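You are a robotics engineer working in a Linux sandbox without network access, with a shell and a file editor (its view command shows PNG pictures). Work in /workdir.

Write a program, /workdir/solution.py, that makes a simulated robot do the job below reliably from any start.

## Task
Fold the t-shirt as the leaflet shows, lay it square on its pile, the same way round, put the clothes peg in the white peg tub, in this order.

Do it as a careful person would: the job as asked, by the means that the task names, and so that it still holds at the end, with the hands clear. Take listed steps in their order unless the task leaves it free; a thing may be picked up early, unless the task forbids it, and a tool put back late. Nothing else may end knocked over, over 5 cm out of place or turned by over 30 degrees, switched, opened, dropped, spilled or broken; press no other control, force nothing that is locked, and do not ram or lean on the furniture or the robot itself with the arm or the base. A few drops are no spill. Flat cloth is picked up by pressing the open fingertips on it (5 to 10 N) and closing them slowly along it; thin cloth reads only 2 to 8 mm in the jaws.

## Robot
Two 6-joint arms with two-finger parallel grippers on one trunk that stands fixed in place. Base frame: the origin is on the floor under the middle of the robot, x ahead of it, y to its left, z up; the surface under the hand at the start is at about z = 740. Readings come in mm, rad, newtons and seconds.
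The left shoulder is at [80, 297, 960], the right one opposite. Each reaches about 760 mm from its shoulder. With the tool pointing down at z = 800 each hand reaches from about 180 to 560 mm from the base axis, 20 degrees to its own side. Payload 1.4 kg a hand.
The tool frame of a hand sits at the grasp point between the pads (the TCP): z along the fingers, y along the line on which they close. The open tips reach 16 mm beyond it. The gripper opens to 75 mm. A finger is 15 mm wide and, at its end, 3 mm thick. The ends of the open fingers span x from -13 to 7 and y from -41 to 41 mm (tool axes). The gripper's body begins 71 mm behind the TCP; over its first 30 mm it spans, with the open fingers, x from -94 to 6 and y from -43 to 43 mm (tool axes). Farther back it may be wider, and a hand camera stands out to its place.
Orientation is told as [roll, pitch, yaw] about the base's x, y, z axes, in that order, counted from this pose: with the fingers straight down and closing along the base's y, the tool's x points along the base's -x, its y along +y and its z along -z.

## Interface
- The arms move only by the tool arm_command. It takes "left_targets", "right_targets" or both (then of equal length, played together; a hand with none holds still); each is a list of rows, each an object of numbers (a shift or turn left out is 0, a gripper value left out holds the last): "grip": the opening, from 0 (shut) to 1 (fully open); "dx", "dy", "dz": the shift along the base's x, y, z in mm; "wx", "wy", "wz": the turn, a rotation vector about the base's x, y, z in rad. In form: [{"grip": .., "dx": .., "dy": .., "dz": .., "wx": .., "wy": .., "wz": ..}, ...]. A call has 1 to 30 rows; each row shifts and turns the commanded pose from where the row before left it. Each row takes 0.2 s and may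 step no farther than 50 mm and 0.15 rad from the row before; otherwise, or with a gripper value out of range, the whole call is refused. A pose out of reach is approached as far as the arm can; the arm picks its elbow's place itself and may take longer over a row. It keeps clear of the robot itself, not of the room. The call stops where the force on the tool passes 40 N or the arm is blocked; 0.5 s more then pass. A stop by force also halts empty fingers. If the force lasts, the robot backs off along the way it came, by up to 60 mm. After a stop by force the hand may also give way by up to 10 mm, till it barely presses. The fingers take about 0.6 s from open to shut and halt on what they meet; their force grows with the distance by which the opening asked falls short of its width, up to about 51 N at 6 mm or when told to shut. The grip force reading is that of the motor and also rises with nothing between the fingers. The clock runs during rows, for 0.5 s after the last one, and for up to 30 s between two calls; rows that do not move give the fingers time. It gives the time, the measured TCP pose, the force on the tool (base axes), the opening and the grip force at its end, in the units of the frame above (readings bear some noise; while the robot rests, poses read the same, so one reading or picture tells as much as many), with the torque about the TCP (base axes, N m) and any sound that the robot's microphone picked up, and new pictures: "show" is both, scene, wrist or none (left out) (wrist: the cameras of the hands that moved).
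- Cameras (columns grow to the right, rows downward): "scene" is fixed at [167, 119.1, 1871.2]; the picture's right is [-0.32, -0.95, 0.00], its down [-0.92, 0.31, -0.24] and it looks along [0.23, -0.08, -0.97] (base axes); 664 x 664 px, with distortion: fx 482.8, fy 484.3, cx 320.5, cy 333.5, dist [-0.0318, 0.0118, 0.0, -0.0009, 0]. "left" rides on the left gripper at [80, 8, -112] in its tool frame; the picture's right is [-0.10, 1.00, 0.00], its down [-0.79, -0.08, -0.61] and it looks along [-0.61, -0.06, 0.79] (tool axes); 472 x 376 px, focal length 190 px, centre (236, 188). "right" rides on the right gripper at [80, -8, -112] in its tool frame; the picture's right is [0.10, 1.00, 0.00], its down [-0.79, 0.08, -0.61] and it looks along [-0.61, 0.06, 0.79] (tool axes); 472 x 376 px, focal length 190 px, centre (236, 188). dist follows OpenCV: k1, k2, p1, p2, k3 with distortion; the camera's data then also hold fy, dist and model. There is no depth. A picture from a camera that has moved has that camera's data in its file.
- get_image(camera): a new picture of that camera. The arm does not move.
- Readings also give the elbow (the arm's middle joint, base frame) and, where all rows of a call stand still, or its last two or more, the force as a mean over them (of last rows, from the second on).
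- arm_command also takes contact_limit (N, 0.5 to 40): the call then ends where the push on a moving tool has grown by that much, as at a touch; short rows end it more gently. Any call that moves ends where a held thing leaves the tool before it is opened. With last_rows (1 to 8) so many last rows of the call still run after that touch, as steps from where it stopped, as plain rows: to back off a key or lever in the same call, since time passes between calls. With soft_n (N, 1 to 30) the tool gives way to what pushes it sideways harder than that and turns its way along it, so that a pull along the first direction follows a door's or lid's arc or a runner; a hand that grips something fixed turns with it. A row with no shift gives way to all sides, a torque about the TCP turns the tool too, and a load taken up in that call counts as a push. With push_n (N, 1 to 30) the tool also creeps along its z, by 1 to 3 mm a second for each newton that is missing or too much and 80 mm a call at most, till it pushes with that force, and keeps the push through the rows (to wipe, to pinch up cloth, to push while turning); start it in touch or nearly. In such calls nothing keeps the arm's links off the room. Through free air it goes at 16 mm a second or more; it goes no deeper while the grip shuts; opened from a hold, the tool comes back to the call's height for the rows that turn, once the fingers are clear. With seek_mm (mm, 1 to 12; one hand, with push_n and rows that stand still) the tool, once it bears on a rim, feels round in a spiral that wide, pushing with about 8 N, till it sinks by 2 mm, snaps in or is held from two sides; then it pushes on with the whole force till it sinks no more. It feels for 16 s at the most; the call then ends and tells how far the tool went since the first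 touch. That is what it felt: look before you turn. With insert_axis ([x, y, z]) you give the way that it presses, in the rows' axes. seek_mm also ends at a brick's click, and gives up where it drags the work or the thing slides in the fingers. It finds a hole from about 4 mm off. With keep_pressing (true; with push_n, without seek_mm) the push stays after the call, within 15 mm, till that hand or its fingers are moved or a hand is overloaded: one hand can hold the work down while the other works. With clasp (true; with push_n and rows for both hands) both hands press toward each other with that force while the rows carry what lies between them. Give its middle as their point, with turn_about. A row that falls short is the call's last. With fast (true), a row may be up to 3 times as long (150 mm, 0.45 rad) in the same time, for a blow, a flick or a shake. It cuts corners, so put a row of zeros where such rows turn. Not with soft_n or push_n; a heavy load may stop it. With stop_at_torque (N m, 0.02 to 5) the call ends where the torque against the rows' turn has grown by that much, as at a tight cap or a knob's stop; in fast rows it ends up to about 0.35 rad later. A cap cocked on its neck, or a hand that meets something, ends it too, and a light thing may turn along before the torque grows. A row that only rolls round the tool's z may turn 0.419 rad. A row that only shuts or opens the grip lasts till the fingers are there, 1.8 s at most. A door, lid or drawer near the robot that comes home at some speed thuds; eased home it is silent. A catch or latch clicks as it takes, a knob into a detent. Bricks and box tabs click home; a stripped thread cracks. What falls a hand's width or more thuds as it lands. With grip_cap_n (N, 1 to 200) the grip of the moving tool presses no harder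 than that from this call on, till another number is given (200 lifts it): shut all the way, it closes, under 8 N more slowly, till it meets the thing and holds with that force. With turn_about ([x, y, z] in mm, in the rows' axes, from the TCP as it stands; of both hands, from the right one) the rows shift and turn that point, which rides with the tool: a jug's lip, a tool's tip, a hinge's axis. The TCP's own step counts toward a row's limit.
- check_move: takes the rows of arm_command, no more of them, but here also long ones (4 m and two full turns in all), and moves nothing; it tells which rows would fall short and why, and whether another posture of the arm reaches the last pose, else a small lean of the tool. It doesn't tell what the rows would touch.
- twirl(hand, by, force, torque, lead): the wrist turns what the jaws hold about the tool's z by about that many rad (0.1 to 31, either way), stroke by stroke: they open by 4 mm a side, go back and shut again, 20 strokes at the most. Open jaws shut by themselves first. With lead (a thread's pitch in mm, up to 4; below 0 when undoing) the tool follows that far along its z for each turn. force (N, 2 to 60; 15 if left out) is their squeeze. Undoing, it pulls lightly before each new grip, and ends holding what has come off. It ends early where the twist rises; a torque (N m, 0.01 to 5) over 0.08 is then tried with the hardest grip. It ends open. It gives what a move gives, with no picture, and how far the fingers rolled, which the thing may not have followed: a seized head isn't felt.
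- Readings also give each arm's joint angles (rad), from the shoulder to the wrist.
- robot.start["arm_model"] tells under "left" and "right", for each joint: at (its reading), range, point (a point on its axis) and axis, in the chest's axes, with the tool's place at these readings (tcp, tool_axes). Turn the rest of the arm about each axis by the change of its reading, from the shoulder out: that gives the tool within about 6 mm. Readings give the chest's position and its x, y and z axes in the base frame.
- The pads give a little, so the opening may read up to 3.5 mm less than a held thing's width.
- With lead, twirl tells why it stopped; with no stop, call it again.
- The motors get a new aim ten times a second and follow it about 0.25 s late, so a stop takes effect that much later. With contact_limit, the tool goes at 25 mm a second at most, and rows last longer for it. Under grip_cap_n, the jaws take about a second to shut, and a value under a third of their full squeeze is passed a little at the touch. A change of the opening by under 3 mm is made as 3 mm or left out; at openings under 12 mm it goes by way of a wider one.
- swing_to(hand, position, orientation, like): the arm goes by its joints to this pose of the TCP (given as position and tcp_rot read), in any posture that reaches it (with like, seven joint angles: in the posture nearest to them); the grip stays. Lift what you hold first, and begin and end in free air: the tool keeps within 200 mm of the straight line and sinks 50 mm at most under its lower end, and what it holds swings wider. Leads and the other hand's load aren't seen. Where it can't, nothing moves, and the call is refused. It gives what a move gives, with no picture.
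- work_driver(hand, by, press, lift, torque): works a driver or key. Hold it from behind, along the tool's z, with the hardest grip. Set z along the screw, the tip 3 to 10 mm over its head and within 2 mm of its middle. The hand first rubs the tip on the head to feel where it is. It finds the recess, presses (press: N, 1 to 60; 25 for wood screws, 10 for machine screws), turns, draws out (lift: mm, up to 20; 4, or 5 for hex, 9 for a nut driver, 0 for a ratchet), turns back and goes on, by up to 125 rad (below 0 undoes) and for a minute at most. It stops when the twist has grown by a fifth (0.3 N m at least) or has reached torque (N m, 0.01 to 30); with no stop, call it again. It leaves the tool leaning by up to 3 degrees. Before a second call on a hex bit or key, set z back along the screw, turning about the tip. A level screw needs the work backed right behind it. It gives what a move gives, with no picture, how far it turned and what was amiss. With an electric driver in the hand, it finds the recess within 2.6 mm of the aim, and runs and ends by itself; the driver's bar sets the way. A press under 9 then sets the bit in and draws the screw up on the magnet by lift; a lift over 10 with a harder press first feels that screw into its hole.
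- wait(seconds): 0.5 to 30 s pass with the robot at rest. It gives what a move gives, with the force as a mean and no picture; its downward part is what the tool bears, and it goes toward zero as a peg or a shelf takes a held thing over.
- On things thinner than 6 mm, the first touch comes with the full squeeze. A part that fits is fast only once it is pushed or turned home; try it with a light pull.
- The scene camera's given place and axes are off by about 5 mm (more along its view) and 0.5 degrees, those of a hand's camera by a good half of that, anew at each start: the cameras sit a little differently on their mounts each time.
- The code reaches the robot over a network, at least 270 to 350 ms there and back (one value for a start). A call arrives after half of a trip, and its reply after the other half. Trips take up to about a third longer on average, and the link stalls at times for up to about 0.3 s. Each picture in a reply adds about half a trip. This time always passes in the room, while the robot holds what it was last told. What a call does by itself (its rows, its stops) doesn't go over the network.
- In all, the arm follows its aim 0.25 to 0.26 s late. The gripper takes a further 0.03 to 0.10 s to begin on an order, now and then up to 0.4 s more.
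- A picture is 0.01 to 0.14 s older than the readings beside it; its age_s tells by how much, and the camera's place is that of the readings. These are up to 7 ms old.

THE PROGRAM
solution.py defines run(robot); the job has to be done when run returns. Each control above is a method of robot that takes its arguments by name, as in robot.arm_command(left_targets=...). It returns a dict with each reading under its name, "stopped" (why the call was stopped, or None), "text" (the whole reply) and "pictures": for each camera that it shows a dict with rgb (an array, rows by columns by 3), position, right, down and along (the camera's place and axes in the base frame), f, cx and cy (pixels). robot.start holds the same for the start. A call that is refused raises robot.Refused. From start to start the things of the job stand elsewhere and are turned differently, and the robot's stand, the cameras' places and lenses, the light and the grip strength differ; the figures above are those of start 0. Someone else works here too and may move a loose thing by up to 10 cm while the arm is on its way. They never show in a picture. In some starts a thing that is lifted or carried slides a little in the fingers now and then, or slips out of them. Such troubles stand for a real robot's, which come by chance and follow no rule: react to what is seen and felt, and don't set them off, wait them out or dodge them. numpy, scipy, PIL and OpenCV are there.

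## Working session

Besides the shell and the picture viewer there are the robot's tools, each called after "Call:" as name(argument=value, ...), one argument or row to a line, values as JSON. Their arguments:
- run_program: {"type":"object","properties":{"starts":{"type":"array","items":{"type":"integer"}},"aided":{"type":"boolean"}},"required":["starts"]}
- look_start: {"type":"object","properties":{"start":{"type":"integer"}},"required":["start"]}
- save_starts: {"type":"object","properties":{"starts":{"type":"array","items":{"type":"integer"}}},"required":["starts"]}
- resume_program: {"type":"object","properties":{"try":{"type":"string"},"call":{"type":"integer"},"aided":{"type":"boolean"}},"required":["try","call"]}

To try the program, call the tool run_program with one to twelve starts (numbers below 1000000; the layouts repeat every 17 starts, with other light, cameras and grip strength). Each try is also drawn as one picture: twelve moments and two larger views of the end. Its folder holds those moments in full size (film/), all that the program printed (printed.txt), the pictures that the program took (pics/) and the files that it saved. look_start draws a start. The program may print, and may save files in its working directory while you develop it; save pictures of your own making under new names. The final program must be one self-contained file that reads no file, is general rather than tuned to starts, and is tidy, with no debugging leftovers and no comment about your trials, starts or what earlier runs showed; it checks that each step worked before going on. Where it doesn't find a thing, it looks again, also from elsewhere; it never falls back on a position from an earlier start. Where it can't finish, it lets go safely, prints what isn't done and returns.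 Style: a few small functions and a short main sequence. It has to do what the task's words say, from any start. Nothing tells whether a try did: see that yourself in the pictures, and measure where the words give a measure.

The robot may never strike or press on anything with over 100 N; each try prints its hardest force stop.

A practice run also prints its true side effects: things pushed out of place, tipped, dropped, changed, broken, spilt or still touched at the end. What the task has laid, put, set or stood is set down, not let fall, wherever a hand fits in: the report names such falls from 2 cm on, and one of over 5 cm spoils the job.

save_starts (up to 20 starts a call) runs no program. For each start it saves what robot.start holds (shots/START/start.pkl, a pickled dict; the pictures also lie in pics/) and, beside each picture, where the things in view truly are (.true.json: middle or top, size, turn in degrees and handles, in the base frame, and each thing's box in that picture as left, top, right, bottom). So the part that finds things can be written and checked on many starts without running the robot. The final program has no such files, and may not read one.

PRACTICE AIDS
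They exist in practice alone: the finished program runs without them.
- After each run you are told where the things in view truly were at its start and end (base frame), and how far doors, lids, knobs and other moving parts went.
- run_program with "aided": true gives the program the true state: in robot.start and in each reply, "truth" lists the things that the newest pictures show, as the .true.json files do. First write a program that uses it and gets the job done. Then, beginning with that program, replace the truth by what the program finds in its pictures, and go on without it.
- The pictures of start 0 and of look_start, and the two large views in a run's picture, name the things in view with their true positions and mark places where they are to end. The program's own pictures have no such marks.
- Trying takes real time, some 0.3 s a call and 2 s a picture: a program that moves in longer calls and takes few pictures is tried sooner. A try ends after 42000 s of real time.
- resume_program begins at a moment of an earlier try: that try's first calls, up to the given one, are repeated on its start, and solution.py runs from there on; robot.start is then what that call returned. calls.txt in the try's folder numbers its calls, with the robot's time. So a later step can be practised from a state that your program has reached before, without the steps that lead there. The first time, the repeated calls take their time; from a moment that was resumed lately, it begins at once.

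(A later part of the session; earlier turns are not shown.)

Call:
run_program(
  starts=[1,2,0,4],
  aided=true,
)

```text
start 1: the program ran to its end; ended at 64 s after 20 calls; force stops 0; side effects: none; picture: runs/004_start1/film.png
truly, at the start (base frame, mm): blue club t-shirt middle [434.0, -70.0, 742.0], its own corners (two of the hem, then the upper outer ends) [[174.0, -252.0, 742.0], [174.0, 112.0, 743.0], [561.0, 205.0, 743.0], [561.0, -345.0, 743.0]], the middle of its top edge [658.0, -70.0, 742.0], 100% lying open; clothes peg middle [291.0, -291.0, 748.0], turned 9.0 degrees; white peg tub top [597.0, 289.0, 744.0], turned -90.0 degrees; folded blue t-shirt middle [363.0, 326.0, 771.0], turned -76.0 degrees; folded blue t-shirt middle [377.0, 328.0, 750.0], turned -79.0 degrees; field tray middle [315.0, -497.0, 755.0], turned -90.0 degrees
truly, at the end (base frame, mm): blue club t-shirt middle [421.0, -111.0, 746.0], its own corners (two of the hem, then the upper outer ends) [[169.0, -256.0, 742.0], [217.0, -2.0, 751.0], [555.0, -127.0, 769.0], [558.0, -333.0, 742.0]], the middle of its top edge [639.0, -53.0, 742.0], 70% lying open; clothes peg middle [291.0, -291.0, 748.0], turned 9.0 degrees; white peg tub top [597.0, 289.0, 744.0], turned -90.0 degrees; field tray middle [315.0, -497.0, 755.0], turned -90.0 degrees; folded blue t-shirt middle [363.0, 326.0, 771.0], turned -76.0 degrees; folded blue t-shirt middle [377.0, 328.0, 750.0], turned -79.0 degrees; landing cloth middle [547.0, -481.0, 769.0], its own corners [[525.0, -463.0, 767.0], [570.0, -583.0, 745.0], [479.0, -380.0, 766.0], [564.0, -422.0, 740.0]], 16% lying open
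48.1  987.1] err [  0.4   2.1 -12.9] [-0.9 -0.4 -1.1] F [-4.8, 3.5, -3.5] w 74.6 0.0 
over   #13 t=41.6 T=49784 l tip [ 254.8 -219.4  841.6] err [40.2 20.7 79.6] [-0.6  0.5  6.7] F [4.1, -10.4, 0.7] w 35.8 0.0 stopped in row 15 (right hand): the arm was blocked; the commanded pose is now the measured one
over   #13 t=41.6 T=49784 r tip [ 520.5 -326.7  850. ] err [-11.1  -7.   88.1] [0.8 1.7 0.7] F [9.1, -0.6, -0.8] w 35.8 0.1 stopped in row 15 (right hand): the arm was blocked; the commanded pose is now the measured one

press  #14 t=44.4 T=49790 l tip [ 227.6 -243.4  804.6] err [53.8 17.9 87.3] [-3.  -0.2  4.8] F [2.6, 0.6, 2.6] w 35.8 0.0 
press  #14 t=44.4 T=49790 r tip [ 537.3 -324.9  808.2] err [ -6.7 -11.9  91.1] [ 0.7 -1.5  0.8] F [-0.8, -1.9, 2.9] w 35.8 0.1 
close  #15 t=47.5 T=49797 l tip [ 226.6 -244.8  802.4] err [52.8 16.6 85.1] [-3.2 -0.3  4.9] F [0.3, 7.9, 0.5] w 0.0 37.3 
close  #15 t=47.5 T=49797 r tip [ 538.  -324.6  807. ] err [ -6.1 -11.6  89.8] [ 0.7 -1.9  0.6] F [-1.4, -1.4, 2.3] w 0.0 41.5 
lift   #16 t=51.5 T=49808 l tip [ 247.4 -157.3  866.5] err [33.1 15.7 56.9] [0.2 0.6 4.2] F [3.1, -8.9, 0.5] w 0.0 37.5 
lift   #16 t=51.5 T=49808 r tip [ 523.4 -180.   955.3] err [-9.  -7.2 81.6] [ 1.  -1.6 -0.4] F [-12.4, -3.4, -5.2] w 0.0 41.6 
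lay    #17 t=55.0 T=49816 l tip [247.9 -88.2 819. ] err [33.6 17.7 59. ] [0.3 1.2 4.4] F [3.4, -7.6, -1.3] w 0.0 37.3 
lay    #17 t=55.0 T=49816 r tip [517.5 -38.6 842.2] err [-14.3 -12.5  82.3] [-0.   0.8 -0.8] F [-11.4, -6.6, -0.8] w 0.0 41.6 
open   #18 t=58.2 T=49825 l tip [217.8 -91.2 808.4] err [ 37.7  17.3 -31.5] [1.1 1.9 4. ] F [0.5, 0.3, 0.1] w 38.1 0.0 stopped in row 9 (left hand): the arm was blocked (forearm on the other arm); the commanded pose is now the measured one
open   #18 t=58.2 T=49825 r tip [537.  -27.9 822.4] err [ -9.3 -29.5 -17.5] [-0.1  0.7 -0.3] F [6.6, 4.2, 1.3] w 38.1 0.0 stopped in row 9 (left hand): the arm was blocked (forearm on the other arm); the commanded pose is now the measured one

look   #19 t=61.4 T=49835 l tip [332.5 194.7 978.4] err [ 1.9 -4.8 -1.6] [-1.6 -2.3 -1.2] F [-5.4, 2.2, -2.8] w 74.9 0.0 
look   #19 t=61.4 T=49835 r tip [ 338.  -191.8  975. ] err [ 7.7  8.  -5. ] [ 0.6 -1.   0.8] F [5.6, 3.4, 3.3] w 74.9 0.1 
park   #20 t=63.8 T=49843 l tip [250.6 445.6 999.6] err [ 0.4 -4.5 -0.4] [ 0.4 -0.7  1.2] F [-4.2, -2.0, -5.5] w 74.9 0.0 
park   #20 t=63.8 T=49843 r tip [ 245.6 -450.9  994.1] err [-4.3 -0.6 -5.9] [-1.   0.2 -1.1] F [-3.3, 2.8, -3.2] w 74.9 0.0

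start 2: the program ran to its end; ended at 52 s after 20 calls; force stops 0; side effects: none; picture: runs/004_start2/film.png
truly, at the start (base frame, mm): blue club t-shirt middle [434.0, -20.0, 742.0], its own corners (two of the hem, then the upper outer ends) [[174.0, -202.0, 742.0], [174.0, 162.0, 743.0], [561.0, 255.0, 743.0], [561.0, -295.0, 743.0]], the middle of its top edge [658.0, -20.0, 742.0], 100% lying open; clothes peg middle [386.0, -232.0, 748.0], turned 17.0 degrees; white peg tub top [566.0, 408.0, 744.0], turned -66.0 degrees; field tray middle [315.0, -447.0, 755.0], turned -90.0 degrees; landing cloth middle [547.0, -431.0, 769.0], its own corners [[525.0, -413.0, 767.0], [570.0, -533.0, 745.0], [479.0, -330.0, 766.0], [564.0, -372.0, 740.0]], 16% lying open; folded blue t-shirt middle [323.0, 381.0, 771.0], turned -100.0 degrees; folded blue t-shirt middle [331.0, 365.0, 750.0], turned -102.0 degrees; peg tub middle [566.0, 408.0, 756.0], turned -66.0 degrees; leaflet middle [756.0, 326.0, 873.0], turned -88.0 degrees
truly, at the end (base frame, mm): blue club t-shirt middle [434.0, -20.0, 742.0], its own corners (two of the hem, then the upper outer ends) [[174.0, -202.0, 742.0], [174.0, 162.0, 743.0], [561.0, 255.0, 743.0], [561.0, -295.0, 743.0]], the middle of its top edge [658.0, -20.0, 742.0], 100% lying open; clothes peg middle [386.0, -232.0, 748.0], turned 17.0 degrees; white peg tub top [566.0, 408.0, 744.0], turned -66.0 degrees; folded blue t-shirt middle [323.0, 381.0, 771.0], turned -100.0 degrees; folded blue t-shirt middle [331.0, 365.0, 750.0], turned -102.0 degrees; field tray middle [315.0, -447.0, 755.0], turned -90.0 degrees; peg tub middle [566.0, 408.0, 756.0], turned -66.0 degrees; landing cloth middle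 [547.0, -431.0, 769.0], its own corners [[525.0, -413.0, 767.0], [570.0, -533.0, 745.0], [479.0, -330.0, 766.0], [564.0, -372.0, 740.0]], 16% lying open; leaflet middle [756.0, 326.0, 873.0], turned -88.0 degrees
[ 39.  145.2 -82.3] [ 8.3 -4.6 29.5] F [7.1, 0.5, 1.2] w 67.8 0.2 
look   #11 t=28.3 T=49250 r tip [384.2 -58.6 949.9] err [ 54.4 140.2 -30.1] [ 4.5  0.2 17.9] F [-10.3, -7.1, -5.5] w 67.5 0.0 
park   #12 t=30.6 T=49257 l tip [279.3 599.3 924.7] err [ 30.4 146.7 -75.6] [10.3  1.7 28.2] F [-6.1, -5.4, -2.4] w 74.9 0.0 
park   #12 t=30.6 T=49257 r tip [ 302.4 -314.3  965.4] err [ 52.8 134.7 -34.6] [ 3.7  0.9 15.5] F [5.8, -0.8, 2.0] w 75.0 0.1 
over   #13 t=34.5 T=49269 l tip [273.  -39.4 788.2] err [ 56.3 149.9  26.1] [-0.  -4.  30.8] F [-2.2, 5.0, 1.2] w 49.8 0.1 
over   #13 t=34.5 T=49269 r tip [ 569.6 -133.2  841.6] err [ 41.3 129.2  79.6] [ 1.2  0.3 18.2] F [-8.2, -3.7, -0.8] w 50.0 0.1 
press  #14 t=38.3 T=49279 l tip [ 232.6 -168.1  757.8] err [ 75.  172.1  40.6] [-1.1 -3.6 28.1] F [-1.3, 12.3, 0.5] w 49.8 0.0 
press  #14 t=38.3 T=49279 r tip [ 519.  -249.5  783.3] err [ 33.5 144.4  66.5] [-0.2  4.8 16.4] F [11.9, 2.1, -2.0] w 50.0 0.0 
close  #15 t=41.3 T=49289 l tip [ 232.8 -168.5  758.1] err [ 75.2 171.7  40.9] [-1.  -3.8 28.3] F [0.3, 9.0, 1.6] w 0.0 40.7 
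close  #15 t=41.3 T=49289 r tip [ 519.7 -249.7  784. ] err [ 34.  144.2  67.2] [-0.2  4.3 16.7] F [9.9, 1.9, -1.7] w 0.0 40.8 
lift   #16 t=43.9 T=49311 l tip [284.5 -11.  783.3] err [ 67.9 108.4 -25.5] [10.9 -1.7 30.4] F [3.5, -5.8, -0.2] w 0.0 41.2 
lift   #16 t=43.9 T=49311 r tip [ 572.1 -125.4  843.9] err [ 45.1  -1.5 -24.6] [  0.7   3.7 -13.4] F [-4.4, -2.0, 1.3] w 0.0 40.8 
lay    #17 t=45.5 T=49317 l tip [281.9   5.5 778.4] err [65.4 56.  20.2] [18.8  1.2 29.9] F [3.6, -6.8, -2.9] w 0.0 40.0 
lay    #17 t=45.5 T=49317 r tip [ 553.  -114.9  829.2] err [  27.  -128.7   70.2] [ -3.1  10.9 -43.5] F [-2.9, -0.6, -0.5] w 0.0 40.4 
open   #18 t=47.3 T=49324 l tip [272.2  -8.2 778.9] err [123.5  89.2 -59.4] [17.4  0.7 28.5] F [0.8, -0.3, -0.8] w 0.0 41.0 
open   #18 t=47.3 T=49324 r tip [ 553.2 -101.7  833.3] err [  51.8 -263.6   -5.8] [ -2.4   9.9 -42.1] F [-0.5, 0.0, 1.8] w 0.0 41.2 
look   #19 t=50.3 T=49333 l tip [430.5 242.6 905.4] err [102.2  39.3 -75. ] [12.7  4.5 15.4] F [-10.9, 3.3, -2.9] w 70.5 0.1 
look   #19 t=50.3 T=49333 r tip [ 414.7 -424.8  944.1] err [  86.1 -221.5  -36.3] [-13.3   0.5 -41. ] F [10.8, -2.6, 3.6] w 70.7 0.1 
park   #20 t=51.9 T=49338 l tip [394.4 330.4 907.5] err [ 148.1 -122.5  -93.2] [  9.5  14.5 -10.4] F [9.5, 1.6, 0.9] w 74.5 0.1 
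park   #20 t=51.9 T=49338 r tip [ 379.1 -500.1  957.4] err [131.2 -47.  -43. ] [-12.    6.3 -12.2] F [-9.3, 4.4, -4.7] w 74.7 0.0

start 0: the program ran to its end; ended at 75 s after 20 calls; force stops 0; side effects: none; picture: runs/004_start0/film.png
truly, at the start (base frame, mm): blue club t-shirt middle [434.0, 30.0, 742.0], its own corners (two of the hem, then the upper outer ends) [[174.0, -152.0, 742.0], [174.0, 212.0, 743.0], [561.0, 305.0, 743.0], [561.0, -245.0, 743.0]], the middle of its top edge [658.0, 30.0, 742.0], 100% lying open; clothes peg middle [428.0, -221.0, 748.0], turned 5.0 degrees; folded blue t-shirt middle [339.0, 411.0, 771.0], turned -88.0 degrees; folded blue t-shirt middle [350.0, 405.0, 750.0], turned -90.0 degrees; field tray middle [315.0, -397.0, 755.0], turned -90.0 degrees; peg tub middle [584.0, 408.0, 756.0], turned -105.0 degrees; landing cloth middle [547.0, -381.0, 769.0], its own corners [[525.0, -363.0, 767.0], [570.0, -483.0, 745.0], [479.0, -280.0, 766.0], [564.0, -322.0, 740.0]], 16% lying open; leaflet middle [758.0, 354.0, 873.0], turned -90.0 degrees
truly, at the end (base frame, mm): blue club t-shirt middle [418.0, 69.0, 746.0], its own corners (two of the hem, then the upper outer ends) [[194.0, -37.0, 757.0], [163.0, 193.0, 742.0], [548.0, 292.0, 741.0], [562.0, 98.0, 762.0]], the middle of its top edge [625.0, 16.0, 742.0], 67% lying open; clothes peg middle [428.0, -221.0, 748.0], turned 5.0 degrees; white peg tub top [584.0, 408.0, 744.0], turned -105.0 degrees; folded blue t-shirt middle [339.0, 411.0, 771.0], turned -88.0 degrees; field tray middle [315.0, -397.0, 755.0], turned -90.0 degrees; folded blue t-shirt middle [350.0, 405.0, 750.0], turned -90.0 degrees; landing cloth middle [551.0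, -380.0, 767.0], its own corners [[527.0, -362.0, 766.0], [570.0, -483.0, 745.0], [490.0, -269.0, 767.0], [563.0, -322.0, 740.0]], 16% lying open; peg tub middle [584.0, 408.0, 756.0], turned -105.0 degrees
 -1.1  1.3] F [-5.8, -2.7, -2.8] w 74.9 0.1 
park   #12 t=41.1 T=49517 l tip [247.  449.7 972.4] err [ -3.   -0.7 -27.6] [ 1.4 -0.1  0.9] F [-4.7, -3.0, -2.7] w 74.9 0.0 
park   #12 t=41.1 T=49517 r tip [ 247.7 -448.7  962.5] err [ -2.4   1.5 -37.5] [-0.9 -0.3 -1.2] F [-5.2, 2.6, -3.7] w 74.9 0.1 
over   #13 t=45.6 T=49548 l tip [ 217.9 -137.2  750.1] err [  3.7   2.6 -11.9] [ 0.8 -0.8 -0. ] F [0.6, -1.9, 0.4] w 26.2 0.1 
over   #13 t=45.6 T=49548 r tip [ 534.4 -224.4  743.3] err [  0.5  -0.6 -18.7] [0.4 0.2 0.5] F [1.9, 0.0, 2.3] w 25.8 0.1 
press  #14 t=48.1 T=49687 l tip [ 218.5 -141.7  746.7] err [ 8.   1.1 29.7] [ 0.  -1.3  0.9] F [-2.1, 10.1, 22.8] w 25.8 0.0 
press  #14 t=48.1 T=49687 r tip [ 547.7 -221.9  738.9] err [13.4  1.4 21.7] [ 1.  -2.6  0.5] F [-9.9, -2.7, 20.4] w 25.8 0.0 
close  #15 t=52.6 T=49957 l tip [ 226.1 -152.   751.1] err [15.2 -8.7 33.9] [-1.7 -2.7  1.1] F [-0.1, -0.3, 4.2] w 7.6 2.2 stopped in row 4 (left hand): the held thing left the tool; the commanded pose is now the measured one
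close  #15 t=52.6 T=49957 r tip [ 568.1 -211.9  741.9] err [32.6 10.9 24.4] [ 2.8 -7.   0.7] F [-1.2, 0.4, 3.8] w 9.1 0.0 stopped in row 4 (left hand): the held thing left the tool; the commanded pose is now the measured one

lift   #16 t=56.5 T=50127 l tip [210.3 -69.5 797.7] err [ -3.7   2.9 -11.6] [2.3 0.3 0.4] F [1.6, -8.1, -1.4] w 1.5 34.3 
lift   #16 t=56.5 T=50127 r tip [533.9 -77.8 862.9] err [  0.   -4.5 -13.8] [-0.4  0.5 -2.3] F [-3.0, -1.4, -2.8] w 2.7 51.5 
lay    #17 t=60.0 T=50275 l tip [209.7 -12.8 759.6] err [-4.1 -6.8 -0.5] [-0.1  0.7 -0. ] F [1.0, -5.1, 3.5] w 1.5 33.8 
lay    #17 t=60.0 T=50275 r tip [528.1  66.3 760.9] err [ -5.7 -11.1   1.1] [-1.   1.5 -2.7] F [-11.0, -9.3, 0.2] w 2.7 50.9 
open   #18 t=69.3 T=50620 l tip [209.3  13.8 817. ] err [ -8.6  -1.9 -23.1] [-0.3  1.3 -0.4] F [-0.8, -1.3, -4.0] w 37.2 0.1 
open   #18 t=69.3 T=50620 r tip [543.8 101.6 816. ] err [  3.6  -3.2 -24.2] [ 0.8 -1.2 -0.4] F [0.8, -0.7, 0.2] w 37.6 0.1 
look   #19 t=72.6 T=50630 l tip [331.7 194.8 962.6] err [  1.1  -4.6 -17.4] [-2.1 -2.1 -2. ] F [-5.3, 3.0, -3.1] w 74.9 0.0 
look   #19 t=72.6 T=50630 r tip [ 337.6 -198.2  946.7] err [  7.1   1.8 -33.3] [-0. -2. -1.] F [4.7, 1.6, 2.3] w 74.9 0.0 
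park   #20 t=75.0 T=50637 l tip [248.8 447.3 983.1] err [ -1.5  -2.8 -16.9] [ 0.4 -1.1  1. ] F [-5.3, -2.8, -3.7] w 74.9 0.0 
park   #20 t=75.0 T=50637 r tip [ 247.2 -454.2  968.3] err [ -2.9  -3.8 -31.7] [-1.5 -0.2 -1.3] F [-4.2, 2.4, -3.0] w 74.9 0.0

start 4: the program ran to its end; ended at 65 s after 23 calls; force stops 0; side effects: none; picture: runs/004_start4/film.png
truly, at the start (base frame, mm): blue club t-shirt middle [434.0, -20.0, 742.0], its own corners (two of the hem, then the upper outer ends) [[174.0, -202.0, 742.0], [174.0, 162.0, 743.0], [561.0, 255.0, 743.0], [561.0, -295.0, 743.0]], the middle of its top edge [658.0, -20.0, 742.0], 100% lying open; clothes peg middle [379.0, -260.0, 748.0], turned 11.0 degrees; white peg tub top [591.0, 393.0, 744.0], turned -83.0 degrees; folded blue t-shirt middle [363.0, 389.0, 771.0], turned -83.0 degrees; folded blue t-shirt middle [377.0, 387.0, 750.0], turned -86.0 degrees; peg tub middle [591.0, 393.0, 756.0], turned -83.0 degrees; field tray middle [315.0, -447.0, 755.0], turned -90.0 degrees; leaflet middle [764.0, 305.0, 873.0], turned -93.0 degrees
truly, at the end (base frame, mm): blue club t-shirt middle [435.0, -20.0, 742.0], its own corners (two of the hem, then the upper outer ends) [[178.0, -198.0, 742.0], [174.0, 154.0, 742.0], [561.0, 255.0, 742.0], [561.0, -295.0, 742.0]], the middle of its top edge [658.0, -20.0, 742.0], 100% lying open; clothes peg middle [379.0, -260.0, 748.0], turned 11.0 degrees; white peg tub top [591.0, 393.0, 744.0], turned -83.0 degrees; folded blue t-shirt middle [363.0, 389.0, 771.0], turned -83.0 degrees; field tray middle [315.0, -447.0, 755.0], turned -90.0 degrees; folded blue t-shirt middle [377.0, 387.0, 750.0], turned -86.0 degrees; landing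 cloth middle [547.0, -431.0, 769.0], its own corners [[525.0, -413.0, 767.0], [570.0, -533.0, 745.0], [479.0, -330.0, 766.0], [564.0, -372.0, 740.0]], 16% lying open; peg tub middle [591.0, 393.0, 756.0], turned -83.0 degrees
.4] F [2.8, 1.9, 2.7] w 74.9 0.0 
over   #14 t=33.4 T=49268 l tip [379.3 246.9 876.6] err [164.3 434.7 114.8] [ 6.9  2.  39.8] F [-0.2, 2.3, -0.7] w 49.9 0.0 stopped in row 9 (left hand): the arm was blocked (arm near the other arm); the commanded pose is now the measured one
over   #14 t=33.4 T=49268 r tip [361.9 -18.  854.7] err [-166.6  253.2   93.2] [-6.9 10.1 23.7] F [6.7, 6.4, 0.9] w 49.9 0.1 stopped in row 9 (left hand): the arm was blocked (arm near the other arm); the commanded pose is now the measured one

press  #17 t=44.3 T=49302 l tip [ 216.9 -174.   811.3] err [167.7 452.1  94.4] [ 2.8  2.  20.4] F [2.7, -3.5, 0.8] w 36.0 0.0 stopped in row 2 (left hand): the arm was blocked (arm near the other arm); the commanded pose is now the measured one
press  #17 t=44.3 T=49302 r tip [ 527.5 -265.9  808.4] err [-173.2  256.4   91.6] [-3.1  3.7 10.3] F [-0.4, 0.7, 0.0] w 36.0 0.1 stopped in row 2 (left hand): the arm was blocked (arm near the other arm); the commanded pose is now the measured one

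close  #18 t=47.2 T=49311 l tip [ 216.6 -172.8  810.1] err [-0.3  1.1 -1.2] [0.3 0.1 0. ] F [2.1, -4.0, 0.4] w 0.0 42.5 
close  #18 t=47.2 T=49311 r tip [ 527.5 -265.6  808.5] err [0.  0.3 0.1] [0. 0. 0.] F [-0.3, 0.1, -1.0] w 0.0 43.2 
lift   #19 t=51.5 T=49340 l tip [ 210.5 -118.2  797.8] err [ -3.5   4.1 -11.5] [ 2.6 -0.1  0.3] F [2.1, -8.8, -1.3] w 0.0 42.8 
lift   #19 t=51.5 T=49340 r tip [ 528.4 -124.8  857.5] err [ -3.1  -1.8 -16. ] [-0.1  1.7  0.4] F [-1.7, -1.5, -3.3] w 0.0 43.7 
lay    #20 t=54.8 T=49358 l tip [209.5 -48.3 750.8] err [-4.5  7.  -8.9] [2.9 0.3 0.7] F [0.9, -4.7, -0.6] w 0.0 43.0 
lay    #20 t=54.8 T=49358 r tip [525.2  20.  765.9] err [-6.3 -4.   6. ] [-0.1  1.5  1.1] F [-11.5, -6.1, 1.5] w 0.0 43.2 
open   #21 t=59.1 T=49451 l tip [214.9 -45.4 803.9] err [ -3.5   3.  -36. ] [1.3 0.2 0.5] F [-1.3, 0.0, -3.8] w 37.9 0.1 
open   #21 t=59.1 T=49451 r tip [541.   42.8 813.3] err [  2.3  -0.3 -26.8] [0.4 0.2 0.6] F [1.7, 0.8, -0.9] w 37.9 0.0 
look   #22 t=62.2 T=49460 l tip [333.4 194.5 955.6] err [  2.9  -5.  -24.4] [-1.7 -1.9 -1.8] F [-4.7, 2.1, -2.8] w 74.9 0.0 
look   #22 t=62.2 T=49460 r tip [ 336.7 -197.2  954.7] err [  6.5   2.8 -25.3] [ 0.1 -0.7 -0.7] F [3.6, 0.7, 0.5] w 74.9 0.1 
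park   #23 t=64.5 T=49467 l tip [250.5 448.8 974.8] err [  0.4  -1.4 -25.2] [ 0.7 -0.3  1.2] F [-3.9, -3.2, -3.4] w 74.9 0.0 
park   #23 t=64.5 T=49467 r tip [ 248.3 -450.7  979.2] err [ -1.7  -0.4 -20.8] [-1.  -0.  -1.6] F [-4.8, 3.4, -3.6] w 74.9 0.1
```

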